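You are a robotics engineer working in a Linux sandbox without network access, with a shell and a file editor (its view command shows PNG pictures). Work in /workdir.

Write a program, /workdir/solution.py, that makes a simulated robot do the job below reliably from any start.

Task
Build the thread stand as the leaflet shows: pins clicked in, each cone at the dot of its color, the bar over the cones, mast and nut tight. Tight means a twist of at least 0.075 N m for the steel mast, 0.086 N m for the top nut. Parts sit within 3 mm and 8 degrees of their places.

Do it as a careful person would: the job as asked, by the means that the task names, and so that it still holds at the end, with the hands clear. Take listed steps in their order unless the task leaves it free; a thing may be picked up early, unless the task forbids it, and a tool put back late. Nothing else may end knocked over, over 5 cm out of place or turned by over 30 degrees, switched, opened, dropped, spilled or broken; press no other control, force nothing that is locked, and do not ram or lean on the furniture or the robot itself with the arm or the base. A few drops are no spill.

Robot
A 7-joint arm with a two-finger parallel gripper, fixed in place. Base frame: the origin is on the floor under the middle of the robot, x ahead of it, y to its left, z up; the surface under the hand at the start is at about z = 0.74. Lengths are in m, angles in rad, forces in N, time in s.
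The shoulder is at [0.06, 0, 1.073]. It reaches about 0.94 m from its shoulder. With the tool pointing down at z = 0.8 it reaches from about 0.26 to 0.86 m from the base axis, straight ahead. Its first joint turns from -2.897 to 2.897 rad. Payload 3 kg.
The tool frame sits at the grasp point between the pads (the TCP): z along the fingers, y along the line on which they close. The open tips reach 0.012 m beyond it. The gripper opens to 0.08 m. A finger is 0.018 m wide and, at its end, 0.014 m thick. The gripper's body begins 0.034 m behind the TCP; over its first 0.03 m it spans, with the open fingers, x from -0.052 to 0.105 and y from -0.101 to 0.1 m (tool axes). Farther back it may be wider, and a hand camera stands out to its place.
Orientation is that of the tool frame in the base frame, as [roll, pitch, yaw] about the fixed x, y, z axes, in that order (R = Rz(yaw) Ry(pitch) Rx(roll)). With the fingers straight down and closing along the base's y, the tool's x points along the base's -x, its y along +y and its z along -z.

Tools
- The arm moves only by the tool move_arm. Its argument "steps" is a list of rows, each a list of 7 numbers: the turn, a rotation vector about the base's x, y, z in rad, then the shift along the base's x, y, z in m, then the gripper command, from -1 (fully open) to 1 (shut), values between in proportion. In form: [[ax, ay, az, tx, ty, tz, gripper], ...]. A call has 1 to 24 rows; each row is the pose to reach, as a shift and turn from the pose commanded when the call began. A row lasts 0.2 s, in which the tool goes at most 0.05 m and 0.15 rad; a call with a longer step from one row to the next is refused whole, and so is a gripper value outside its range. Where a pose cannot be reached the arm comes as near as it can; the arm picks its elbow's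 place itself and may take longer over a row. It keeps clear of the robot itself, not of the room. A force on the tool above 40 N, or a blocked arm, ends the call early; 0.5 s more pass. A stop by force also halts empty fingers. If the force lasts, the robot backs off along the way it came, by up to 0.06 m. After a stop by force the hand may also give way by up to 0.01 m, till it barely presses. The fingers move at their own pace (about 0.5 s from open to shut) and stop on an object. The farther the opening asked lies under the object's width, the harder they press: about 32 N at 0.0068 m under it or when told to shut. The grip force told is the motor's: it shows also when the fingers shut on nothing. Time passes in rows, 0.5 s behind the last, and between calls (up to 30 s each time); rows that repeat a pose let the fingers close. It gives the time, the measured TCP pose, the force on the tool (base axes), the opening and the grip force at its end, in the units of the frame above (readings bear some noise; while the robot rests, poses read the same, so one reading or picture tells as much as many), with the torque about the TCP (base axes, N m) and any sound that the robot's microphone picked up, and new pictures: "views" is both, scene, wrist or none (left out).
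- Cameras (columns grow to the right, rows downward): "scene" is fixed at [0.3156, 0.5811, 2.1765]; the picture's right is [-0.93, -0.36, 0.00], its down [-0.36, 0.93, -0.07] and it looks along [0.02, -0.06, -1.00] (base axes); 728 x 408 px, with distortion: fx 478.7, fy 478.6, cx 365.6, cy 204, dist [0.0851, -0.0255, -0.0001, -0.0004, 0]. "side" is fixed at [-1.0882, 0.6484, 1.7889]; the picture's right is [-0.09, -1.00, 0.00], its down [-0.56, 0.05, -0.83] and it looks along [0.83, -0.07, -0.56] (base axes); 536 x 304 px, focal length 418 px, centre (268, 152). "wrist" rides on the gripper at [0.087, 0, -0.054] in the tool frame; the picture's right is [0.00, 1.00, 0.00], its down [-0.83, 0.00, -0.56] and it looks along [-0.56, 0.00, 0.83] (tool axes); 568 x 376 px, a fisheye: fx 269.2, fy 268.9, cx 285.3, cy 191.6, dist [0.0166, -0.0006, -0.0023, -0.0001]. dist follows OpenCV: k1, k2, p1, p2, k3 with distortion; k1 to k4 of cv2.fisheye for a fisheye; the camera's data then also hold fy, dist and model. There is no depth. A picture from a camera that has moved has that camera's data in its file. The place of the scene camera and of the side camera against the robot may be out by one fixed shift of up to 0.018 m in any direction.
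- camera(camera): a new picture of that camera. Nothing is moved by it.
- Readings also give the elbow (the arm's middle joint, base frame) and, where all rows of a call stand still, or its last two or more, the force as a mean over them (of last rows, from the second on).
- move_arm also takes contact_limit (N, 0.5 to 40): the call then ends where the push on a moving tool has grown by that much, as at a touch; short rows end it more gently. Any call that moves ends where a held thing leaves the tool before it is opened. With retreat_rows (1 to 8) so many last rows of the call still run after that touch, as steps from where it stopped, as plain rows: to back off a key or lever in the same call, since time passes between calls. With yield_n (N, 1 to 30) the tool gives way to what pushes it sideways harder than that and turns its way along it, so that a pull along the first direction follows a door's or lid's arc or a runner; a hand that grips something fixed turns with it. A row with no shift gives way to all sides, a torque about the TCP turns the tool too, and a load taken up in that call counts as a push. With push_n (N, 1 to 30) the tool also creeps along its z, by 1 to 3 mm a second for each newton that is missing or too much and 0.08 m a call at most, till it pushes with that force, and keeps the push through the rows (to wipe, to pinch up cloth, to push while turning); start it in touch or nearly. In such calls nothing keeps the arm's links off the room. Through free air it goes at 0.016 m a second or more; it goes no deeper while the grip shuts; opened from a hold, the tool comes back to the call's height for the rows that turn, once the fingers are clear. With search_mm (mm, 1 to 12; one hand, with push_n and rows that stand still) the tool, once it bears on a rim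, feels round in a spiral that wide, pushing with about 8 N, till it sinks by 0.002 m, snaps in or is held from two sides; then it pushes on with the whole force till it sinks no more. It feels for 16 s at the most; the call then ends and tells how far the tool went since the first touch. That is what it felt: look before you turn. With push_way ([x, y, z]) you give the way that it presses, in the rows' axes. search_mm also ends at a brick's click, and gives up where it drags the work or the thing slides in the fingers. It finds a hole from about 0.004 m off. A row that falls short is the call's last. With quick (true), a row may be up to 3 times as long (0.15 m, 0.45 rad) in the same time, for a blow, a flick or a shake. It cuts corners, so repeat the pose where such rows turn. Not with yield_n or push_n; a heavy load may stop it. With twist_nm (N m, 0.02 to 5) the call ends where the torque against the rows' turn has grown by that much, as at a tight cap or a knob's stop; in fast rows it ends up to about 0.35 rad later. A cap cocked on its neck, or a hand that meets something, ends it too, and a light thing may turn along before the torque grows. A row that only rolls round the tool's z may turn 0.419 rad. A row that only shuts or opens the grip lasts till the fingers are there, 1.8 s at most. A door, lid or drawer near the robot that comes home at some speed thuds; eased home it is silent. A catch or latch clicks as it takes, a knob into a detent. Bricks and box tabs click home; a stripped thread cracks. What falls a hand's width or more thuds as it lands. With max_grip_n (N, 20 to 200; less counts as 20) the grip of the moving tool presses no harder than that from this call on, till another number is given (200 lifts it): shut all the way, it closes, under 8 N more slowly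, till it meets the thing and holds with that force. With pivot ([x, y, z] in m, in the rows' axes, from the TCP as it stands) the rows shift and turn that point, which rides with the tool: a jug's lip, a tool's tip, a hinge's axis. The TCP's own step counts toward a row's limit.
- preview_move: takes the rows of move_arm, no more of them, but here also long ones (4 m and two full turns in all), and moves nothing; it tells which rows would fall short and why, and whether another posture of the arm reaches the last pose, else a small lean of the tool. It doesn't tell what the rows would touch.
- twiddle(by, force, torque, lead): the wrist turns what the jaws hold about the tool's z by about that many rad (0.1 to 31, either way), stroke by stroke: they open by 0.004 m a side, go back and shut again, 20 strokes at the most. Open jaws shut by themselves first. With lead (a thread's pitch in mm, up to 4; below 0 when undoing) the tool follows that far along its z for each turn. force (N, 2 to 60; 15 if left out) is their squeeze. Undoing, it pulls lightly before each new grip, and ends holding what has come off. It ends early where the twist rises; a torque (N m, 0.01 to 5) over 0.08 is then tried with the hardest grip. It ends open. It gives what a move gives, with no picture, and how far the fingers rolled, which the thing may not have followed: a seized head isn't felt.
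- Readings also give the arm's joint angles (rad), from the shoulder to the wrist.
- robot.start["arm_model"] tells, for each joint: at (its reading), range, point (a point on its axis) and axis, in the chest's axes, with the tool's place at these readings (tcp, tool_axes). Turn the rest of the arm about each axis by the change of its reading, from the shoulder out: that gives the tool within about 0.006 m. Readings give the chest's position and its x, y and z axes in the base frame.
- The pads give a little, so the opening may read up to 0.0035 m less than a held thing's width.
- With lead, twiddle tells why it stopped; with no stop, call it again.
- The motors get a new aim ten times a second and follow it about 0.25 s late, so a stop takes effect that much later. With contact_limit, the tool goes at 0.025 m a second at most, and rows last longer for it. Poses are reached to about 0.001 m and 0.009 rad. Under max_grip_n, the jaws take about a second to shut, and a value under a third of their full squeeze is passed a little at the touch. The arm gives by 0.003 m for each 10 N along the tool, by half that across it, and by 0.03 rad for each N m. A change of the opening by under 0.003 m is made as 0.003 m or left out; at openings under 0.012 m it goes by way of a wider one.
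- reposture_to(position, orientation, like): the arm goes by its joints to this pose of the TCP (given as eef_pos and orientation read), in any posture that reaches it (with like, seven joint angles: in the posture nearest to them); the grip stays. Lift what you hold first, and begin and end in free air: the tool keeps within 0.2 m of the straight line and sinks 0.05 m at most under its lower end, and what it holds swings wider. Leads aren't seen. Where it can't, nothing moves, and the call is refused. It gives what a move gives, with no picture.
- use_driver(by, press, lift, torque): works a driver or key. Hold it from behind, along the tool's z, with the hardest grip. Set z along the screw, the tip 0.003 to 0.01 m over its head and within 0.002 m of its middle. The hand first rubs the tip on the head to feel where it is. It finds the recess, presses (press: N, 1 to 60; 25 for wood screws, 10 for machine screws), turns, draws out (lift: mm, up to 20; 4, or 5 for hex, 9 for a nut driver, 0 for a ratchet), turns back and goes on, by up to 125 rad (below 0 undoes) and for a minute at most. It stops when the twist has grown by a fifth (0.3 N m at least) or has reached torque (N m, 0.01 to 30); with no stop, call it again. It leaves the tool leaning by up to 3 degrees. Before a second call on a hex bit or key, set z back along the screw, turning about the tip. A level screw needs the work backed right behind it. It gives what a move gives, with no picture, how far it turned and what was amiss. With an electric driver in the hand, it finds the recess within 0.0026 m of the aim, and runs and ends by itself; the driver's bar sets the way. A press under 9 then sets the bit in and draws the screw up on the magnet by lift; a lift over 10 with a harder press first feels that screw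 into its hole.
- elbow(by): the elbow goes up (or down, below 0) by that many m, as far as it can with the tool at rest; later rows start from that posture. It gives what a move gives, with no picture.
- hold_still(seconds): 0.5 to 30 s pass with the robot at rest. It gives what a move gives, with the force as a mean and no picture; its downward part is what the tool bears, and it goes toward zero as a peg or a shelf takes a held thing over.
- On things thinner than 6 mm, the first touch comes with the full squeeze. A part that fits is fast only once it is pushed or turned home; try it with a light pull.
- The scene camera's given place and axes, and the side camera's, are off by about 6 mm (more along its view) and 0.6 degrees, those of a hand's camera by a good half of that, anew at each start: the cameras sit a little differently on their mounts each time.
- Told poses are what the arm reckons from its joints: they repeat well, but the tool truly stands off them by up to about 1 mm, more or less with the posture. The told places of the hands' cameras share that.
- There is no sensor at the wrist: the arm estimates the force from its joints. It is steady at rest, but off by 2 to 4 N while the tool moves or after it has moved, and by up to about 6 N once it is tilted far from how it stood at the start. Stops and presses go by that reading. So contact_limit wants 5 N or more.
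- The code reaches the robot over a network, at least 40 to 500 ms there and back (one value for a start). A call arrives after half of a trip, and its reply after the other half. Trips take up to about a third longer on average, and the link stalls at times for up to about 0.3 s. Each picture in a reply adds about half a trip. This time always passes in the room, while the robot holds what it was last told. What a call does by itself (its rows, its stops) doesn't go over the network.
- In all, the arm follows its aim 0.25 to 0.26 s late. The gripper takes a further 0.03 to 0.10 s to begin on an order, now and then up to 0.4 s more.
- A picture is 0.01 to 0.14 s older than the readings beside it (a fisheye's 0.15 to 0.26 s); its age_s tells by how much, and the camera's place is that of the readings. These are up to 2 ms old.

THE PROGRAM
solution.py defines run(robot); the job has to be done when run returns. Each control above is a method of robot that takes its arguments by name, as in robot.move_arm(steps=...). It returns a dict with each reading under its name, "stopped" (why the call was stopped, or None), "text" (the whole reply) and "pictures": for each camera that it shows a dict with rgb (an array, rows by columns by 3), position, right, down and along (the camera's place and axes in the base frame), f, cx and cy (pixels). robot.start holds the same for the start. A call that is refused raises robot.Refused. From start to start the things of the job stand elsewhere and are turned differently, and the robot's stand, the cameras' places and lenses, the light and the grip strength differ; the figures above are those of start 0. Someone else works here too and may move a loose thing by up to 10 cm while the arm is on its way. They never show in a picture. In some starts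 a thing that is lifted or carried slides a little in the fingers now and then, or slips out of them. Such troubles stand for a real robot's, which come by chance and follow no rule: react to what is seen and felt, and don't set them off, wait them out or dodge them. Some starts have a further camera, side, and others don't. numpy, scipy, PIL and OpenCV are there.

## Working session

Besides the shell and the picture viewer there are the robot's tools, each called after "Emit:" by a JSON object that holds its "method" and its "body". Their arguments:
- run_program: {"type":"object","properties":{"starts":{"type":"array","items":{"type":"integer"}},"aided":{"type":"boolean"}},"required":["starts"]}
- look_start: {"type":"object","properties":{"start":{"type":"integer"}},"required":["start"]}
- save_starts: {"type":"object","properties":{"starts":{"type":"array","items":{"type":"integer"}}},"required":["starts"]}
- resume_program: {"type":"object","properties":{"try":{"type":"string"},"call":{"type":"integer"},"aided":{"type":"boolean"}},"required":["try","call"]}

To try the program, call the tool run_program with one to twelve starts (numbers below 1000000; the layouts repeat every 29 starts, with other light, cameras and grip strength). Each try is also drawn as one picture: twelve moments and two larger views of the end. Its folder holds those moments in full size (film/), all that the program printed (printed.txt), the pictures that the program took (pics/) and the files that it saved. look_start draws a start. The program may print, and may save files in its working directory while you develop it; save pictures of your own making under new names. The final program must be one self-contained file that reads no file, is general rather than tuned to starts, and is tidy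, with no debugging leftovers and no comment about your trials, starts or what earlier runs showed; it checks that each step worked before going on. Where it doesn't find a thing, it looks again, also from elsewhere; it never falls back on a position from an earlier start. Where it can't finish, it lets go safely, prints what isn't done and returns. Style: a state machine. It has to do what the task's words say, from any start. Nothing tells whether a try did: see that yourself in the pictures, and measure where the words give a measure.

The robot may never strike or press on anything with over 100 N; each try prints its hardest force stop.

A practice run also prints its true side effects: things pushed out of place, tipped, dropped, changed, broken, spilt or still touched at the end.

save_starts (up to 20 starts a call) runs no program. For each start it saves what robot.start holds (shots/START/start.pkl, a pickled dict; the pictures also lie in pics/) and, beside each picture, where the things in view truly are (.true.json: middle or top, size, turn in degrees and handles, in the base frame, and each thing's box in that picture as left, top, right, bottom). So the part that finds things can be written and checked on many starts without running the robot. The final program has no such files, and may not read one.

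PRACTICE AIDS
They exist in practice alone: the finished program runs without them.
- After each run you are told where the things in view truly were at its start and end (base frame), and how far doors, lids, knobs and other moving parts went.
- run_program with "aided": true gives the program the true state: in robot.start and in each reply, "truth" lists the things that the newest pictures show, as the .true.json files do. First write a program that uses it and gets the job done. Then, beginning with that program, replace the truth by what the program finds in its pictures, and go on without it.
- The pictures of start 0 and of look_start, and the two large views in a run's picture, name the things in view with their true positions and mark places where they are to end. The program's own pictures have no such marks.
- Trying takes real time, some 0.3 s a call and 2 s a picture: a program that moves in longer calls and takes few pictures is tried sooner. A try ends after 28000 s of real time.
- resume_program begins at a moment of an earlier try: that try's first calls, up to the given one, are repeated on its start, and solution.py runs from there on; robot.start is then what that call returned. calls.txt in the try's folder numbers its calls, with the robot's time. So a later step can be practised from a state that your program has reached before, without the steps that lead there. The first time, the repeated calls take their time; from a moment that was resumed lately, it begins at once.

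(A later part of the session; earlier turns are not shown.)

```bash
cd /workdir; cat src/e_plan.py src/f_arm.py
```

```text
# ---------------------------------------------------------------- keeping clear

def slab(thing, length, width, z):
    along, across = np.meshgrid(*[np.linspace(-side / 2, side / 2, int(side / 0.009) + 2) for side in (length, width)])
    return lift(thing.at(along, across).reshape(-1, 2), z)


def balls(thing):
    """The thing as balls (x, y, z, radius), for the planner to keep clear of."""
    def column(low, high, radius, step):
        heights = np.arange(low, high + 1e-6, step)
        return np.c_[np.tile(thing.xy, (len(heights), 1)), heights, np.broadcast_to(radius, len(heights))]

    def rim(radius, z):
        return np.c_[lift(thing.xy + (radius - 0.002) * circle(16), z - 0.002), np.full(16, 0.002)]

    kind = thing.kind
    if kind == "leaflet":
        length, height = LEAFLET_SIZE
        along, up = np.meshgrid(np.linspace(-length / 2, length / 2, 22), np.linspace(0, height, 16))
        back, z = up * np.sin(LEAFLET_LEAN), TABLE + up * np.cos(LEAFLET_LEAN)
        face = lift(thing.at(along, back + 0.004), z).reshape(-1, 3)
        prop = lift(thing.at(along, 2 * back.max() - back), z)[::2, ::3].reshape(-1, 3)
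        return np.c_[np.r_[face, prop], np.full(len(face) + len(prop), 0.013)]
    if kind in SIZE:
        points = slab(thing, *SIZE[kind], thing.top - 0.001)
        return np.c_[points, np.full(len(points), 0.001)]
    if kind in ("pin", "mast"):
        return column(thing.top - 0.004 * int(HEIGHT[kind] / 0.004), thing.top - 0.004, RADIUS[kind], 0.004)
    if kind == "cone":
        body = column(thing.foot + 0.015, thing.foot + 0.085, np.linspace(0.026, 0.0205, 8), 0.01)
        return np.r_[body, rim(0.0185, thing.top - 0.010), rim(0.011, thing.top)]
    middle_ball = column(thing.top - 0.002, thing.top - 0.002, 0.002, 1.0)
    if kind == "holder":
        return np.r_[middle_ball, rim(0.011, thing.top), rim(0.0145, thing.foot + 0.014)]
    return np.r_[middle_ball, rim(RADIUS[kind], thing.top), rim(RADIUS[kind] / 2, thing.top)]


def cloud(things):
    return np.concatenate([np.zeros((0, 4))] + [balls(thing) for thing in things])


def cylinder_gap(points, start, end, radius):
    axis = unit(end - start)
    offset = points - (start + end) / 2
    along = offset @ axis
    out = np.stack([np.sqrt(np.maximum((offset ** 2).sum(1) - along ** 2, 0)) - radius,
                    np.abs(along) - np.linalg.norm(end - start) / 2])
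    return np.linalg.norm(np.maximum(out, 0), axis=0) + np.minimum(out.max(0), 0)


def box_gap(points, boxes):
    out = np.abs(points[:, None] - boxes.mean(2)) - np.ptp(boxes, axis=2) / 2
    return (np.linalg.norm(np.maximum(out, 0), axis=-1) + np.minimum(out.max(-1), 0)).min(1)


def hand_boxes(opening):
    """Palm, the box behind it, the camera with its stalk, and the fingers: ranges in tool axes."""
    boxes = [[(-0.023, 0.023), (-0.104, 0.104), (-0.070, -0.034)],
             [(-0.031, 0.031), (-0.104, 0.104), (-0.125, -0.070)],
             [(-0.052, -0.023), (-0.021, 0.021), (-0.085, -0.034)],
             [(0.066, 0.106), (-0.021, 0.021), (-0.080, -0.034)],
             [(0.023, 0.080), (-0.012, 0.012), (-0.100, -0.055)]]
    for side in (-1, 1):
        for thickness, span in ((0.014, (-0.006, 0.012)), (0.020, (-0.013, -0.006)), (0.027, (-0.034, -0.013))):
            boxes.append([(-0.010, 0.010), sorted(side * (opening / 2 + np.array([0, thickness]))), span])
    return np.array(boxes)


@dataclass(frozen=True)
class Pose:
    position: np.ndarray
    yaw: float
    tilt: float = 0.0

    @property
    def axes(self):
        return pointing(self.yaw, self.tilt)

    def at_height(self, z):
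        return replace(self, position=lift(self.position[:2], z))


@dataclass
class Load:
    """A part in the hand: its underside's middle and its axes, both in the tool's frame."""
    kind: str
    foot: np.ndarray
    axes: np.ndarray

    def gap(self, points):
        own = (points - self.foot) @ self.axes
        if self.kind == "bar":
            half = np.array(SIZE["bar"]) / 2
            return box_gap(own, np.array([[(-half[0], half[0]), (-half[1], half[1]), (0, HEIGHT["bar"])]]))
        return cylinder_gap(own, np.zeros(3), UP * HEIGHT[self.kind], RADIUS[self.kind])


class Planner:
    """Knows the arm's shape, and finds poses and ways that keep it clear of the things."""

    UPPER_ARM, FOREARM, FOREARM_BEND = 0.3266, 0.3928, 0.212
    WRIST_OFFSET, HAND_LENGTH, FULL_STRETCH = 0.088, 0.207, 0.709
    CARRY_ABOVE = TABLE + HEIGHT["cone"] + 0.015

    def __init__(self, start):
        model = start["arm_model"]
        self.shoulder = np.array(start["chest position"]) + np.array(model["point"][1]) @ np.array(start["chest axes"])
        self.roll_range = model["range"][6]

    def polar(self, xy):
        x, y = xy[:2] - self.shoulder[:2]
        return np.hypot(x, y), np.arctan2(y, x)

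    def cartesian(self, radius, azimuth, z):
        return lift(self.shoulder[:2] + radius * heading(azimuth), z)

    def roll(self, angle):
        """The angle as the last joint would read it."""
        centre = np.mean(self.roll_range)
        return centre + wrap(angle - centre)

    def posture(self, pose, spare_roll=0.0):
        """With the elbow up: the wrist, the forearm's axis, the way to the hand's axis and the stretch; or None."""
        x, y, z = pose.axes.T
        forearm = unit(lift(heading(self.polar(pose.position)[1]), -0.3))
        for _ in range(5):
            outward = unit(forearm - z * (forearm @ z))
            wrist = pose.position - self.HAND_LENGTH * z - self.WRIST_OFFSET * outward
            stretch = np.linalg.norm(wrist - self.shoulder)
            line = (wrist - self.shoulder) / stretch
            cosine = (stretch ** 2 + self.FOREARM ** 2 - self.UPPER_ARM ** 2) / (2 * stretch * self.FOREARM)
            bend = np.arccos(np.clip(cosine, -1, 1)) + self.FOREARM_BEND
            forearm = line * np.cos(bend) - unit(UP - line * line[2]) * np.sin(bend)
        roll = self.roll(np.arctan2(outward @ y, -outward @ x))
        if (not 0.24 < stretch < self.FULL_STRETCH or forearm @ z > np.cos(0.35)
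                or not self.roll_range[0] + 0.25 < roll < self.roll_range[1] - 0.25 - spare_roll):
            return None
        return wrist, forearm, outward, stretch

    def clearance(self, pose, obstacles, opening, load=None, spare_roll=0.0):
        """The least gap between the robot (with its load) and the obstacles; -1 if out of reach."""
        posture = self.posture(pose, spare_roll)
        if posture is None:
            return -1.0
        wrist, forearm, outward, _ = posture
        axes, boxes = pose.axes, hand_boxes(opening)
        tool, left = axes[:, 2], unit(np.cross(forearm, axes[:, 2]))
        lowest = pose.position[2] + boxes[:5].mean(2) @ axes[2] - np.ptp(boxes[:5], axis=2) / 2 @ np.abs(axes[2])
        gaps = [0.05, lowest.min() - TABLE]
        column = np.c_[np.tile(self.shoulder[:2], (8, 1)), np.linspace(TABLE, 1.2, 8), np.full(8, 0.14)]
        near = np.r_[obstacles[np.linalg.norm(obstacles[:, :3] - pose.position, axis=1) < 0.27], column]
        own = (near[:, :3] - pose.position) @ axes
        gaps.append((box_gap(own, boxes) - near[:, 3]).min())
        if load:
            gaps.append((load.gap(own) - near[:, 3]).min())
        tall = obstacles[obstacles[:, 2] > min(wrist[2], pose.position[2] + 0.12) - 0.11]
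        if len(tall):
            lobe = axes @ np.array([-0.04, -0.04, 0.0])
            links = [(pose.position - 0.10 * tool, pose.position - 0.29 * tool, 0.045),
                     (pose.position - 0.10 * tool + lobe, pose.position - 0.14 * tool + lobe, 0.032),
                     (wrist, wrist + self.WRIST_OFFSET * outward, 0.054),
                     (wrist - 0.065 * left, wrist + 0.14 * left, 0.062),
                     (wrist + 0.085 * left, wrist - 0.2 * forearm + 0.04 * left, 0.055),
                     (wrist - 0.08 * forearm, wrist - 0.40 * forearm, 0.070)]
            gaps += [(cylinder_gap(tall[:, :3], *link) - tall[:, 3]).min() for link in links]
        return min(gaps)

    def sweep(self, start, goal):
        """Closely spaced poses from start to goal, on an arc round the robot."""
        def numbers(pose):
            radius, azimuth = self.polar(pose.position)
            return np.array([radius, azimuth, pose.position[2], self.roll(azimuth - pose.yaw), pose.tilt])

        a, b = numbers(start), numbers(goal)
        change = np.abs(b - a)
        length = np.linalg.norm(change[:3] * [1, max(a[0], b[0]), 1])
        turn = np.hypot(abs((b - a)[1] - (b - a)[3]), change[4])
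        count = max(1, int(np.ceil(max(length / 0.015, turn / 0.06))))
        return [Pose(self.cartesian(*row[:3]), row[1] - row[3], row[4]) for row in np.linspace(a, b, count + 1)[1:]]

    def within_reach(self, pose):
        """The pose, drawn in toward the robot (or out from it) as far as is needed to reach it."""
        radius, azimuth = self.polar(pose.position)
        for shift in np.arange(0, 0.3, 0.01) * np.sign(0.5 - radius):
            moved = replace(pose, position=self.cartesian(radius + shift, azimuth, pose.position[2]))
            if self.posture(moved):
                return moved
        return None

    def route(self, start, goal, obstacles, opening, load=None):
        """Legs from start to goal: straight up, across at the lowest safe height, straight down."""
        def climb(pose, z, inside):
            steps = np.arange(pose.position[2], z, 0.01)
            top = z if self.posture(pose.at_height(z)) else max(
                [pose.position[2]] + [step for step in steps if self.posture(pose.at_height(step))])
            radius, azimuth = self.polar(pose.position)
            return [pose.at_height(top),
                    self.within_reach(replace(pose, position=self.cartesian(min(radius, inside), azimuth, z)))]

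        hang = HANDLING[load.kind].hold_at if load else 0.015
        lowest = max(start.position[2], goal.position[2], self.CARRY_ABOVE + hang)
        options = sorted(itertools.product(np.arange(0, 0.3, 0.03), (1.0, 0.62, 0.52, 0.42)),
                         key=lambda option: option[0] + 0.15 * (1 - option[1]))
        for rise, inside in options:
            corners = [*climb(start, lowest + rise, inside), *climb(goal, lowest + rise, inside)[::-1]]
            if any(corner is None for corner in corners):
                continue
            ends = [self.clearance(corner, obstacles, opening, load) for corner in (corners[0], corners[3])]
            legs = [self.sweep(a, b) for a, b in zip([start] + corners, corners + [goal])]
            needed = (min(0.018, ends[0] - 0.002), 0.018, min(0.018, ends[1] - 0.002))
            if all(self.clearance(pose, obstacles, opening, load) > max(least, 0.003)
                   for leg, least in zip(legs[1:4], needed) for pose in leg[::-2]):
                return legs
        raise Setback("no free way for the arm")

    TILTS = np.radians([-35, -30, -25, -20, -16, -12, -8, -4, 0, 4, 8, 12, 16, 20])

    def grips(self, point, yaws, obstacles, opening, spare_roll=0.0):
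        """For each tilt, the best way to stand at the point: (merit, pose). Merit above 0 is free."""
        azimuth = self.polar(point)[1]
        best = []
        for tilt in self.TILTS:
            tips = TABLE + 0.0013 + 0.012 * np.cos(tilt) + 0.009 * abs(np.sin(tilt))
            options = [(-1.0, None)]
            for yaw in yaws:
                pose = Pose(lift(point[:2], max(point[2], tips)), yaw, tilt)
                gap = self.clearance(pose, obstacles, opening, spare_roll=spare_roll)
                if gap > 0.002 and self.posture(pose.at_height(pose.position[2] + 0.04)):
                    stretch = self.posture(pose)[3]
                    comfort = 1 - 0.03 * abs(self.roll(azimuth - yaw) + 0.4) - 0.3 * ramp(stretch, 0.68, 0.71)
                    options.append((comfort * np.tanh(gap / 0.012), pose))
            best.append(max(options, key=lambda option: option[0]))
        return best


# ---------------------------------------------------------------- moving the arm

class Arm:
    """Moves the tool to absolute poses, by keeping track of the pose last commanded."""

    def __init__(self, robot):
        self.robot = robot
        self.opening = 0.08
        self.read(robot.start)
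        self.aim_at_reading()

    def read(self, reply):
        self.reply = reply
        self.position = np.array(reply["eef_pos"], float)
        self.axes = Rotation.from_euler("xyz", reply["orientation"]).as_matrix()
        self.width = reply["gripper_width"]
        self.force = np.array(reply.get("mean force", reply["ft_force"]), float)
        return reply

    def aim_at_reading(self):
        self.aim, self.aim_axes = self.position, self.axes

    @property
    def pose(self):
        x, y, _ = self.axes.T
        yaw = np.arctan2(-y[0], y[1])
        return Pose(self.position, yaw, np.arctan2(-x[2], -x[:2] @ heading(yaw)))

    def run(self, frames, step=0.04, views="none", **options):
        """Goes through the frames (position, axes) in rows of at most step. Returns why it stopped early, or None."""
        path = [(self.aim, self.aim_axes)]
        for position, axes in frames:
            start, start_axes = path[-1]
            turn = Rotation.from_matrix(axes @ start_axes.T).as_rotvec()
            count = max(1, int(np.ceil(max(np.linalg.norm(position - start) / step, np.linalg.norm(turn) / 0.14))))
            path += [(start + share * (position - start), Rotation.from_rotvec(share * turn).as_matrix() @ start_axes)
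                     for share in np.arange(1, count + 1) / count]
        for first in range(1, len(path), 21):
            part = path[first:first + 21]
            rows = [[*Rotation.from_matrix(axes @ self.aim_axes.T).as_rotvec(), *(position - self.aim),
                     1 - self.opening / 0.04] for position, axes in part]
            shown = views if first + 21 >= len(path) else "none"
            reply = self.read(self.robot.move_arm(steps=np.array(rows).tolist(), views=shown, **options))
            self.aim, self.aim_axes = part[-1]
            if reply["stopped"] or "push_n" in options:
                self.aim_at_reading()
            if reply["stopped"]:
                return reply["stopped"]
        return None

    def line(self, position=None, axes=None, rest=0, **options):
        """Goes straight to a position and turns to the axes, then rests for so many rows."""
        frame = (self.aim if position is None else position, self.aim_axes if axes is None else axes)
        return self.run([frame] * (1 + rest), **options)

    def shift(self, dz, **options):
        """Goes up or down by dz."""
        return self.line(self.aim + dz * UP, **options)

    def follow(self, legs, **options):
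        """Follows a route's legs, with a short halt at each corner."""
        frames = []
        for leg in legs:
            last = frames[-1] if frames else (self.aim, self.aim_axes)
            if len(leg) > 1 or np.linalg.norm(leg[0].position - last[0]) > 0.002:
                poses = [leg[0], *leg[1:-1:2], leg[-1], leg[-1]]
                frames += [(pose.position, pose.axes) for pose in poses]
        goal = legs[-1][-1]
        stopped = self.run(frames + [(goal.position, goal.axes)] * 2, **options)
        if stopped:
            raise Setback(f"stopped on the way ({stopped})")

    def set_jaws(self, opening, **options):
        self.opening = opening
        return self.line(rest=2, **options)

    def steer(self, point, target, axes, heights, **options):
        """Lowers a point of the tool (in its frame) over the target, through the heights.

        The joints stick a little, so each step takes up what the readings show is still amiss.
        """
        for index, z in enumerate(heights):
            gain = 1.0 if index == 0 else 0.8
            turn = Rotation.from_matrix(axes @ self.axes.T).as_rotvec() * (gain if index < 2 else 0.0)
            turned = Rotation.from_rotvec(turn).as_matrix()
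            error = lift(target, z) - (self.position + turned @ self.axes @ point)
            stopped = self.line(self.aim + error * [gain, gain, 1.0], turned @ self.aim_axes, step=0.015, rest=1, **options)
            if stopped:
                return stopped
        return None

    def twiddle(self, pitch, torque):
        """Screws in what the jaws hold. Returns why it stopped, or None if it simply ran out of turns."""
        reply = self.read(self.robot.twiddle(by=20, force=15, torque=torque, lead=pitch))
        self.aim_at_reading()
        self.opening = self.width
        return reply["stopped"]

    def raise_elbow(self):
        self.read(self.robot.elbow(by=0.3))
```

```bash
cd /workdir; cat src/g_build.py src/z_debug.py; cat dev/build.sh dev/data.py dev/pv.py
```

```text
# ---------------------------------------------------------------- the job

class State(Enum):
    EXPLORE = auto()
    SURVEY = auto()
    CHOOSE = auto()
    INSPECT = auto()
    PICK = auto()
    CARRY = auto()
    FIT = auto()
    TIGHTEN = auto()
    VERIFY = auto()
    RECOVER = auto()
    FINISH = auto()
    END = auto()


@dataclass
class Job:
    """One part on its way to its place along the row."""
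    thing: Thing
    station: float
    pick: Pose
    place: Pose


class Builder:
    SURVEY_HEIGHT, LOOK_HEIGHT = 1.12, 1.05
    MOST_SETBACKS = 12

    def __init__(self, robot):
        self.arm = Arm(robot)
        self.planner = Planner(robot.start)
        self.table = table_colour(robot.start["pictures"]["wrist"])
        self.mount = np.zeros(6)
        self.lookouts, self.views = [], []
        self.base = self.rack = self.leaflet = self.dots = None
        self.loose = []             # parts that are still to be taken, and the spare cones
        self.fitted = []            # (kind, station) of what is on the base
        self.job = self.load = None
        self.setbacks = 0

    def run(self):
        state = State.EXPLORE
        while state is not State.END:
            try:
                state = getattr(self, state.name.lower())()
            except Setback as setback:
                print(f"{state.name.lower()}: {setback}")
                self.setbacks += 1
                state = State.END if state is State.FINISH else State.RECOVER
        left = [f"{len(self.open_places(kind))} x {kind}" for kind in ORDER if self.open_places(kind)]
        print("Not done: " + ", ".join(left) if left else "The stand is built.")

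    # ---- what is where

    def open_places(self, kind):
        return sorted((x for x in PLACES[kind] if (kind, x) not in self.fitted), key=abs)

    def seated(self, kind, station):
        return Thing(kind, self.base.at(station), self.base.yaw, HANDLING[kind].seat)

    def things(self, but=None, but_station=None):
        fixed = [thing for thing in (self.base, self.rack, self.leaflet) if thing]
        return (fixed + [thing for thing in self.loose if thing is not but]
                + [self.seated(kind, x) for kind, x in self.fitted if x != but_station])

    # ---- going and looking

    def travel(self, goal, **options):
        legs = self.planner.route(self.arm.pose, goal, cloud(self.things()), self.arm.opening, self.load)
        self.arm.follow(legs, **options)

    def view(self):
        return View(self.arm.reply["pictures"]["wrist"], self.mount, self.table)

    def look_from(self, pose):
        self.travel(pose, views="wrist")
        return self.view()

    def viewpoint(self, point, grip, z, slant=0.45, aside=0.0):
        """A pose at height z, turned like the grip, whose camera has the point well in view."""
        axes = grip.axes
        camera = axes @ [0.087, 0.0, -0.054]
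        back = (z + camera[2] - point[2]) * np.tan(slant + grip.tilt)
        xy = point[:2] - back * heading(grip.yaw) - camera[:2] + aside * axes[:2, 1]
        obstacles = cloud(self.things())
        for height in np.arange(z, 1.25, 0.02):
            pose = self.planner.within_reach(replace(grip, position=lift(xy, height)))
            if pose and self.planner.clearance(pose, obstacles, self.arm.opening, self.load) > 0.012:
                return pose
        raise Setback("no free place to look from")

    def hidden(self, view, point, thing):
        """Whether something that the map holds stands between the camera and a point of the thing."""
        others = cloud([other for other in self.things(but=thing) if other is not thing])
        others = others[others[:, 2] > point[2] + 0.005]
        return len(others) > 0 and (cylinder_gap(others[:, :3], point, view.position, 0.02) - others[:, 3]).min() < 0

    def gone(self, view, thing):
        """Whether the view shows that the thing is no longer where the map has it."""
        if thing.kind in SIGHT_HEIGHT:
            rim = lift(thing.xy + 0.03 * circle(8), thing.top)
            return (faces(view, rim) and not self.hidden(view, lift(thing.xy, thing.top), thing)
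                    and measure_round(view, thing) is None and not sightings(view, thing.kind, thing.xy, 0.008))
        if thing.kind in ("bar", "rack"):
            length, width = np.array(SIZE[thing.kind]) / 2 - 0.007
            corners = lift(thing.at(length * np.array([1, 1, -1, -1]), width * np.array([1, -1, -1, 1])), thing.top)
            if thing.kind == "bar":
                corners = lift(thing.at(np.array([-0.135, -0.09, 0.09, 0.135])), thing.top)
            shown = [corner for corner in corners if faces(view, corner) and not self.hidden(view, corner, thing)]
            return bool(shown) and bool((material(thing.kind, view.sample(np.array(shown))) < 0.1).sum() >= 2)
        return False

    def track_base(self, view):
        """Brings the base's place up to date from the marks in the view. False if they aren't there."""
        marks = base_marks(view, self.base, 0.005, self.open_places("pin"))
        fitted = fit_rigid(self.base, marks)
        shifts = np.array([xy - self.base.at(*own) for own, xy in marks]).reshape(-1, 2)
        DBG('  base', len(marks), None if not fitted else ((fitted.xy - self.base.xy) * 1e3, np.degrees(wrap(fitted.yaw - self.base.yaw))), (shifts * 1e3).round(1).tolist() if not fitted else '')
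        if fitted:
            self.base = fitted
        elif len(marks) and np.abs(shifts).max() < 0.0025:
            self.base.xy = self.base.xy + np.median(shifts, 0)
        else:
            return False
        return True

    def find_base(self, views):
        base = find_long(Plan(views, PLATE), "base")
        base = base and orient_base(views, base)
        if not base:
            raise Setback("the base is not to be seen")
        return base

    def measure_base(self, views, base):
        for reach in (0.012, 0.004):
            marks = [mark for view in views for mark in base_marks(view, base, reach, self.open_places("pin"))]
            base = fit_rigid(base, marks)
            if not base:
                raise Setback("the marks on the base are not to be seen")
        return base

    # ---- the states

    def explore(self):
        """Follows the table to both its ends, finds the base and calibrates the camera on it."""
        def lookout(radius, azimuth, tilt):
            return Pose(self.planner.cartesian(radius, azimuth, self.SURVEY_HEIGHT), azimuth, tilt)

        def has_table(view, azimuth):
            line = np.array([self.planner.cartesian(radius, azimuth, TABLE) for radius in np.arange(0.4, 0.85, 0.01)])
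            return (np.abs(view.sample(line)[:, 1:]).max(1) < 0.12).sum() >= 8

        self.arm.line(lift(self.arm.position[:2], self.SURVEY_HEIGHT))
        step, first = 0.33, self.planner.polar(self.arm.position)[1]
        inner = {0: self.look_from(lookout(0.46, first, -0.15))}
        for way in (1, -1):
            index = 0
            while abs(index) < 8 and has_table(inner[index], first + step * (index + way)):
                index += way
                inner[index] = self.look_from(lookout(0.46, first + step * index, -0.15))
        self.table = np.median([table_colour(view.picture) for view in inner.values()], 0)
        low, high = first + step * min(inner), first + step * max(inner)
        outer = [lookout(0.73, azimuth, 0.0) for azimuth in np.linspace(low, high, int((high - low) / 0.25) + 2)]
        self.lookouts = [lookout(0.46, first + step * index, -0.15) for index in sorted(inner, reverse=True)] + outer
        views = [View(view.picture, self.mount, self.table) for view in inner.values()]
        views += [self.look_from(pose) for pose in outer]

        base = self.find_base(views)
        centre, azimuth = lift(base.xy, PLATE), self.planner.polar(base.xy)[1]
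        for turn, tilt, slant in ((-1.5, 0.0, 0.3), (0.0, 0.0, 0.3), (1.5, 0.0, 0.3), (1.5, -0.35, 0.6), (3.0, 0.0, 0.3)):
            views.append(self.look_from(self.viewpoint(centre, Pose(centre, azimuth + turn, tilt), 1.04, slant)))
        calibration = calibrate(views, base, self.mount)
        if not calibration:
            raise Setback("the camera could not be calibrated on the base")
        self.mount, self.base = calibration
        white = plate_colour(views, self.base, 0.09, 0.03)
        self.dots = {x: plate_colour(views, self.base, x, DOT_OFFSET) - white for x in STATIONS}
        self.white, self.views = white, views
        DBG('mount', self.mount[:3] * 1e3, np.degrees(self.mount[3:]), 'views', len(views), 'az', np.degrees([low, high]))
        return State.SURVEY

    def survey(self):
        """Maps everything on the table."""
        views, self.views = self.views, []
        if not views:
            views = [self.look_from(pose) for pose in self.lookouts]
            self.base = self.measure_base(views, self.find_base(views))
        self.leaflet = find_long(Plan(views, TABLE), "leaflet", [self.base])
        self.rack = find_long(Plan(views, TABLE + HEIGHT["rack"] / 2), "rack")
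        bar = find_long(Plan(views, TABLE + HEIGHT["bar"]), "bar", [self.base]) if self.open_places("bar") else None
        self.loose = [bar] if bar else []
        if self.rack and self.open_places("pin"):
            self.rack, rods = find_rods(views, self.rack, bool(self.open_places("mast")))
            self.loose += rods
        large = [thing for thing in (self.base, self.rack, self.leaflet, bar) if thing]
        for kind in ("cone", "pad", "holder", "nut"):
            for thing in find_round(views, kind):
                crowded = any(np.linalg.norm(thing.xy - other.xy) < RADIUS[other.kind] + 0.008
                              for other in self.loose if other.kind in SIGHT_HEIGHT)
                if not crowded and not any(other.covers(thing.xy, RADIUS[kind] - 0.006) for other in large):
                    self.loose.append(thing)
        for thing in self.loose:
            if thing.kind == "cone":
                thing.colour = yarn_colour(views, thing) - self.white
        DBG('survey', *[f"{t.kind[:4]}({t.xy[0]:.3f},{t.xy[1]:.3f}" + (f",{np.degrees(t.yaw):.0f})" if t.yaw else ")") for t in self.things()[:3] + self.loose])
        return State.CHOOSE

    def candidates(self, kind, station):
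        things = [thing for thing in self.loose if thing.kind == kind]
        if kind != "cone" or not things:
            return things
        best = min(things, key=lambda cone: colour_gap(cone.colour, self.dots[station]))
        return [best] if colour_gap(best.colour, self.dots[station]) < 0.3 else []

    def pick_grips(self, thing):
        handling = HANDLING[thing.kind]
        yaws = thing.yaw + (np.array([0, np.pi]) if thing.kind == "bar" else np.radians(np.arange(0, 360, 10)))
        return self.planner.grips(lift(thing.xy, thing.foot + handling.hold_at), yaws,
                                  cloud(self.things(but=thing)), handling.opening)

    def place_grips(self, kind, station):
        handling = HANDLING[kind]
        yaws = self.base.yaw + (np.array([0, np.pi]) if kind == "bar" else np.radians(np.arange(0, 360, 10)))
        return self.planner.grips(lift(self.base.at(station), handling.release + handling.hold_at), yaws,
                                  cloud(self.things(but_station=station)), handling.opening,
                                  spare_roll=1.6 if kind in THREAD_PITCH else 0.0)

    def choose(self):
        """Settles which part goes where next, and how the hand stands at both ends."""
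        kind = next((kind for kind in ORDER if self.open_places(kind)), None)
        if kind is None:
            return State.FINISH
        stations = self.open_places(kind)
        places = {x: self.place_grips(kind, x) for x in stations}
        picks = {thing: self.pick_grips(thing) for thing in {t for x in stations for t in self.candidates(kind, x)}}
        if not picks:
            raise Setback(f"no {kind} is to be seen")
        lean_cost = 2.0 if kind in THREAD_PITCH else 0.3
        jobs = {}
        for x in stations:
            for thing in self.candidates(kind, x):
                options = [(a * b / (1 + lean_cost * abs(pick.tilt)), Job(thing, x, pick, place))
                           for (a, pick), (b, place) in zip(picks[thing], places[x]) if pick and place]
                if options:
                    jobs[thing, x] = max(options, key=lambda option: option[0])
        if not jobs:
            DBG('SKIP', kind, stations, [t.xy.round(3) for t in picks]); self.fitted.append((kind, stations[0])); return State.CHOOSE
            raise Setback(f"the hand has no room to take a {kind} to its place")
        pairings = itertools.permutations([*picks, *[None] * (len(stations) - len(picks))], len(stations))
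        best = max(([jobs[pair] for pair in zip(pairing, stations) if pair in jobs] for pairing in pairings),
                   key=lambda chosen: sum(10 + np.log(merit) for merit, _ in chosen))
        merit, self.job = next((option for option in best if option[0] > 0.25), max(best, key=lambda option: option[0]))
        j = self.job; az = self.planner.polar
        DBG(f'== {kind} {j.station} from {j.thing.xy.round(3)} r {az(j.thing.xy)[0]:.2f} tilt {np.degrees(j.pick.tilt):.0f} merit {merit:.2f} rel {np.degrees(wrap(j.pick.yaw - az(j.thing.xy)[1])):.0f} -> {np.degrees(wrap(j.place.yaw - az(j.place.position)[1])):.0f}')
        return State.INSPECT

    def inspect(self):
        """Looks whether the part and what stands round it are still there, and measures its place."""
        thing, grip = self.job.thing, self.job.pick
        self.arm.opening = HANDLING[thing.kind].opening
        point = lift(thing.xy, thing.top)
        if thing.kind in ROD_IN_RACK:
            point = lift(thing.xy, np.mean(ROD_IN_RACK[thing.kind][1:]))
            views = [self.look_from(self.viewpoint(point, grip, self.LOOK_HEIGHT, 0.35, aside)) for aside in (0.09, -0.09)]
        else:
            views = [self.look_from(self.viewpoint(point, grip, self.LOOK_HEIGHT, 0.3))]
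        for other in self.things():
            if other.foot == TABLE and self.gone(views[-1], other):
                raise Setback(f"a {other.kind} is no longer where it was {other.xy.round(3)}")
        self.arm.raise_elbow()
        before = thing.xy
        if thing.kind in ROD_IN_RACK:
            xy, evidence = find_rod(views, thing.xy, *ROD_IN_RACK[thing.kind])
            DBG('  rod', round(evidence, 2))
            xy = xy if evidence > 0.35 else None
        elif thing.kind == "bar":
            bar = fit_rigid(thing, bar_marks(views[0], thing, 0.008))
            xy = bar and bar.xy
            if bar:
                self.job.pick = replace(grip, yaw=grip.yaw + wrap(bar.yaw - thing.yaw))
                thing.yaw = bar.yaw
        else:
            close = self.viewpoint(point, grip, thing.top + 0.06, 0.55)
            xy = measure_round(self.look_from(close), thing)
        if xy is None:
            raise Setback(f"the {thing.kind} is no longer where it was")
        thing.xy = xy
        DBG('  seen', (xy - before) * 1e3)
        return State.PICK

    def pick(self):
        thing, handling, arm = self.job.thing, HANDLING[self.job.thing.kind], self.arm
        grip = replace(self.job.pick, position=lift(thing.xy, self.job.pick.position[2]))
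        depth = grip.position[2]
        above = max(thing.top + 0.024, depth + 0.02)
        self.loose.remove(thing)
        self.travel(self.planner.within_reach(grip.at_height(above)))
        heights = [above - 0.007, (above + depth) / 2 - 0.003, depth + 0.003, depth]
        stopped = arm.steer(np.zeros(3), thing.xy, grip.axes, heights, contact_limit=7)
        DBG('  at', (arm.position - grip.position) * 1e3, SWIVEL(self))
        if stopped and arm.position[2] > depth + 0.002:
            raise Setback(f"the fingers met something on the way to the {thing.kind}")
        arm.set_jaws(handling.squeeze, views="wrist")
        DBG('  grip', arm.width, arm.reply['grasp_force'], PIC())
        if abs(arm.width - handling.width) > 0.004:
            raise Setback(f"the jaws did not get hold of the {thing.kind}")
        up = unit(arm.axes[2] * [1, 0, 1])
        level = arm.axes.T @ lift(thing.xy - arm.position[:2], 0.0) * [1, 0, 1]
        self.load = Load(thing.kind, level - up * (arm.position[2] - thing.foot),
                         np.column_stack([np.cross([0, 1, 0], up), [0, 1, 0], up]))
        if arm.shift(0.036, step=0.006, contact_limit=20):
            raise Setback(f"the {thing.kind} did not come up")
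        return State.CARRY

    def upright(self, yaw):
        """The pose's turn at which the load hangs upright."""
        up = self.load.axes[:, 2]
        return yaw, np.arctan2(-up[0], -up[2])

    def carry(self):
        """Takes the part over its place and looks where the base is now."""
        job, handling = self.job, HANDLING[self.load.kind]
        grip = Pose(job.place.position, *self.upright(job.place.yaw))
        low = handling.entry + handling.hold_at + 0.03
        point = lift(self.base.at(job.station), PLATE)
        aside = 0.07 * np.sign(grip.axes[:2, 1] @ heading(self.base.yaw - np.pi / 2)) if self.load.kind == "bar" else 0.0
        if not self.track_base(self.look_from(self.viewpoint(point, grip, max(low, 1.02), 0.3, aside))):
            raise Setback("the base is no longer where it was")
        DBG('  arrive', PIC(), self.arm.width)
        self.arm.raise_elbow()
        over = self.planner.within_reach(replace(grip, position=lift(self.base.at(job.station), low)))
        self.track_base(self.look_from(over))
        return State.FIT

    @property
    def foot(self):
        """Where the underside of the load is."""
        return self.arm.position + self.arm.axes @ self.load.foot

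    def lower(self, z):
        """Lowers the load's underside to z, or till it bears on something."""
        return self.arm.shift(z - self.foot[2], step=0.003, rest=1, contact_limit=6)

    def press(self, force, rows, **options):
        return self.arm.line(rest=rows, push_n=force, push_way=[0, 0, -1], **options)

    def fit(self):
        kind, arm = self.load.kind, self.arm
        handling, target = HANDLING[kind], self.base.at(self.job.station)
        axes = pointing(*self.upright(self.job.place.yaw))
        heights = handling.entry + np.array([0.020, 0.013, 0.008, 0.005, 0.0025])
        arm.steer(self.load.foot, target, axes, heights, contact_limit=7)
        DBG('  over', (self.foot - lift(target, handling.entry)) * 1e3, SWIVEL(self))
        goal = handling.release - (0.003 if handling.release == handling.seat else 0.0)
        stopped = self.lower(goal)
        DBG('  lowered', (self.foot - lift(target, handling.release)) * 1e3, bool(stopped))
        if stopped and self.foot[2] > handling.entry - 0.0012:
            self.press(8, 3, search_mm=4)
            DBG('  search', (self.foot - lift(target, handling.release)) * 1e3, arm.reply['stopped'])
            if self.foot[2] > handling.release + 0.002:
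                self.lower(goal)
        if kind == "pin":
            self.click_in()
        elif self.foot[2] > handling.release + (0.008 if kind in THREAD_PITCH else 0.003):
            raise Setback(f"the {kind} did not go down to its place")
        if kind in THREAD_PITCH:
            return State.TIGHTEN
        self.let_go()
        return State.VERIFY

    def click_in(self):
        arm, seat = self.arm, HANDLING["pin"].seat
        for force in (25, 30):
            self.press(force, 7)
            heard = arm.reply.get("heard")
            DBG('  press', force, heard, arm.force, (self.foot[2] - seat) * 1e3)
            if heard:
                break
        arm.line(rest=2)
        resting, z = arm.force[2], arm.position[2]
        arm.shift(0.002, rest=3)
        pull, rise = resting - arm.force[2], arm.position[2] - z
        DBG('  pull', pull, rise * 1e3, resting)
        arm.shift(-0.002)
        if not heard and (self.foot[2] > seat + 0.0015 or pull < 2.0):
            raise Setback("the pin did not click in")

    def let_go(self):
        self.arm.set_jaws(HANDLING[self.load.kind].opening)
        self.load = None

    def tighten(self):
        """Starts the thread with a quarter turn, then screws the part down until it is tight."""
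        kind, arm, handling = self.load.kind, self.arm, HANDLING[self.load.kind]
        quarter = Rotation.from_euler("z", -np.pi / 2).as_matrix()
        arm.line(axes=quarter @ arm.aim_axes, push_n=5, push_way=[0, 0, -1])
        DBG('  quarter', (self.foot[2] - handling.seat) * 1e3, arm.reply['stopped'])
        drop = arm.position[2] - self.foot[2]
        if abs(self.job.pick.tilt) > 0.01:
            self.let_go()
            arm.line(axes=pointing(arm.pose.yaw), rest=1)
            arm.steer(np.zeros(3), self.base.xy, pointing(arm.pose.yaw), [arm.position[2]] * 2)
        self.load = None
        for _ in range(5):
            stopped = arm.twiddle(THREAD_PITCH[kind], TIGHT)
            DBG('  twiddle', (arm.position[2] - drop - handling.seat) * 1e3, arm.reply.get('fingers rolled'), arm.reply.get('heard'), stopped)
            if stopped:
                break
        arm.set_jaws(handling.opening)
        if not stopped or arm.position[2] - drop > handling.seat + 0.0025:
            raise Setback(f"the {kind} did not come tight")
        return State.VERIFY

    def verify(self):
        """Looks whether the part sits where it should."""
        kind, station = self.job.thing.kind, self.job.station
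        self.fitted.append((kind, station))
        grip = replace(self.arm.pose, tilt=min(self.arm.pose.tilt, 0.0))
        view = self.look_from(self.viewpoint(lift(self.base.at(station), PLATE), grip, self.LOOK_HEIGHT, 0.35))
        self.track_base(view)
        part = self.seated(kind, station)
        if kind == "cone":
            xy = measure_round(view, part)
            DBG('  verify', None if xy is None else (xy - part.xy) * 1e3)
        if kind == "pad":
            xy = find_spot(view, part.xy, part.foot + 0.004, RADIUS["pad"], 0.008, REDNESS)
            DBG('  verify', None if xy is None else (xy - part.xy) * 1e3)
        if kind in ("bar", "nut"):
            bar = self.seated("bar", 0.0)
            bar = fit_rigid(bar, bar_marks(view, bar, 0.012))
            DBG('  verify', bar and ((bar.xy - part.xy) * 1e3, np.degrees(wrap(bar.yaw - self.base.yaw))))
        DBG('  done', PIC(), self.arm.reply['time_s'])
        return State.CHOOSE

    def recover(self):
        if self.load or self.setbacks > 3 or not self.dots:
            return State.FINISH
        self.arm.shift(0.03)
        self.arm.set_jaws(0.06)
        return State.SURVEY

    def finish(self):
        """Takes the hand clear of the table."""
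        if self.load:
            self.look_from(self.planner.within_reach(self.arm.pose.at_height(self.SURVEY_HEIGHT)))
        azimuth = self.planner.polar(self.arm.position)[1]
        self.travel(Pose(self.planner.cartesian(0.42, azimuth, self.SURVEY_HEIGHT), azimuth), views="both")
        return State.END


def run(robot):
    Builder(robot).run()


_N = [0, 0]
np.set_printoptions(precision=2, suppress=True, linewidth=200)
_LOG = [None]
def DBG(*a):
    t = ' '.join(str(round(float(x), 4) if isinstance(x, (float, np.floating)) else x) for x in a).replace('np.float64', '').replace('array', '')
    if _LOG[0]: _LOG[0].write(t + '\n'); _LOG[0].flush()
    else: _print(t)
import builtins
_print = builtins.print
def print(*a):
    _print(*[str(x)[:110] for x in a])
    if _LOG[0]: DBG('>>>', PIC(), *a)
def PIC(): return f'c{_N[0]}/p{_N[1]}'
def SWIVEL(b):
    q = b.arm.reply['joint angles']; pose = b.arm.pose; po = b.planner.posture(pose)
    if po is None: return 'unreach'
    line = unit(po[0] - b.planner.shoulder); e = np.array(b.arm.reply['elbow']) - b.planner.shoulder
    up = unit(UP - line * line[2]); return 'swivel %.0f' % np.degrees(np.arctan2(e @ np.cross(up, line), e @ up))
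class _Counting:
    def __init__(s, r): s.r = r; s.start = r.start; s.Refused = getattr(r, 'Refused', Exception)
    def __getattr__(s, n):
        f = getattr(s.r, n)
        def g(**k):
            _N[0] += 1
            o = f(**k)
            _N[1] += 'wrist' in (o.get('pictures') or {})
            if o.get('heard') and o['heard'] != 'snap' or o.get('stopped') and 'contact_limit' not in k and 'push_n' not in k and n == 'move_arm': DBG('   !!', _N[0], n, o.get('heard'), o.get('stopped'))
            return o
        return g
def run(robot):
    _LOG[0] = open('debug.txt', 'w')
    Builder(_Counting(robot)).run()
#!/bin/bash
cd /workdir; cat src/[a-z]_*.py > solution.py; python3 -c "import ast;ast.parse(open('solution.py').read())" && wc -l solution.py
import sys,glob,json,pickle,cv2,numpy as np
sys.path.insert(0,'/workdir/dev')
from mont import mont
def load_src():
    import types
    m=types.ModuleType('sol'); sys.modules['sol']=m
    code=''.join(open(f).read() for f in sorted(glob.glob('/workdir/src/[a-z]_*.py')))
    open('/tmp/sol_all.py','w').write(code)
    exec(compile(code,'/tmp/sol_all.py','exec'),m.__dict__); return m
def pic(f):
    j=json.load(open(f.replace('.png','.json'))); j['rgb']=cv2.imread(f)[...,::-1].copy(); j['file']=f; return j
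def pics(run,cam='wrist'):
    return [pic(f) for f in sorted(glob.glob(f'/workdir/runs/{run}/pics/*_{cam}.png'))]
def truth(start):
    T={}
    for f in glob.glob(f'/workdir/shots/{start%29}/pics/*.true.json'):
        j=json.load(open(f)); j=j if isinstance(j,list) else j.get('things',j)
        for t in j: T[(t['name'],tuple(t['centre']))]=t
    return list(T.values())
def tobgr(c):
    L,a,b=np.moveaxis(c,-1,0); r=L+(a+b)/3; 
    im=np.exp(np.dstack([r-a,r-b,r]))*np.array([170,150,125])
    return np.nan_to_num(im).clip(0,255).astype(np.uint8)
def wrist_files(run):
    r=glob.glob(f'/workdir/runs/{run}*')[0]
    return sorted(glob.glob(r+'/pics/*_wrist.png'),key=lambda f:int(f.split('/')[-1].split('_')[0]))
def replay(S,run,n=None,survey=True):
    """Builder after explore+survey from a run's pictures"""
    import re
    r=glob.glob(f'/workdir/runs/{run}*')[0]; st=int(r.split('start')[-1])
    if n is None: n=int(re.search(r'views (\d+)',open((glob.glob(r+'/debug.txt')+[r+'/printed.txt'])[0]).read()).group(1))
    class R: pass
    F=wrist_files(run); rb=R(); rb.start=pickle.load(open(f'/workdir/shots/{st%29}/start.pkl','rb')); rb.start['pictures']['wrist']=pic(F[0]); B=S.Builder(rb)
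    P=[pic(f) for f in F[1:n+1]]; B.table=np.median([S.table_colour(p) for p in P[:6]],0)
    V=[S.View(p,B.mount,B.table) for p in P]
    B.mount,B.base=S.calibrate(V,B.find_base(V),np.zeros(6))
    B.white=S.plate_colour(V,B.base,0.09,0.03); B.dots={x:S.plate_colour(V,B.base,x,-0.04)-B.white for x in S.STATIONS}; B.views=V; B.V=V
    B.get=lambda i:S.View(pic(F[i]),B.mount,B.table)
    if survey: B.survey()
    return B
# usage: pv.py run cols scale [crop] idx...   (idx = n-th wrist picture)
import sys,glob; sys.path.insert(0,'/workdir/dev')
from mont import mont
r=glob.glob(f'/workdir/runs/{sys.argv[1]}*')[0]; F=sorted(glob.glob(r+'/pics/*_wrist.png'),key=lambda f:int(f.split('/')[-1].split('_')[0]))
a=sys.argv[4:]; crop=None
if ',' in a[0]: crop=[int(x) for x in a[0].split(',')]; a=a[1:]
mont([F[int(i)] for i in a],'/workdir/v/a.png',int(sys.argv[2]),float(sys.argv[3]),crop,labels=a)
```

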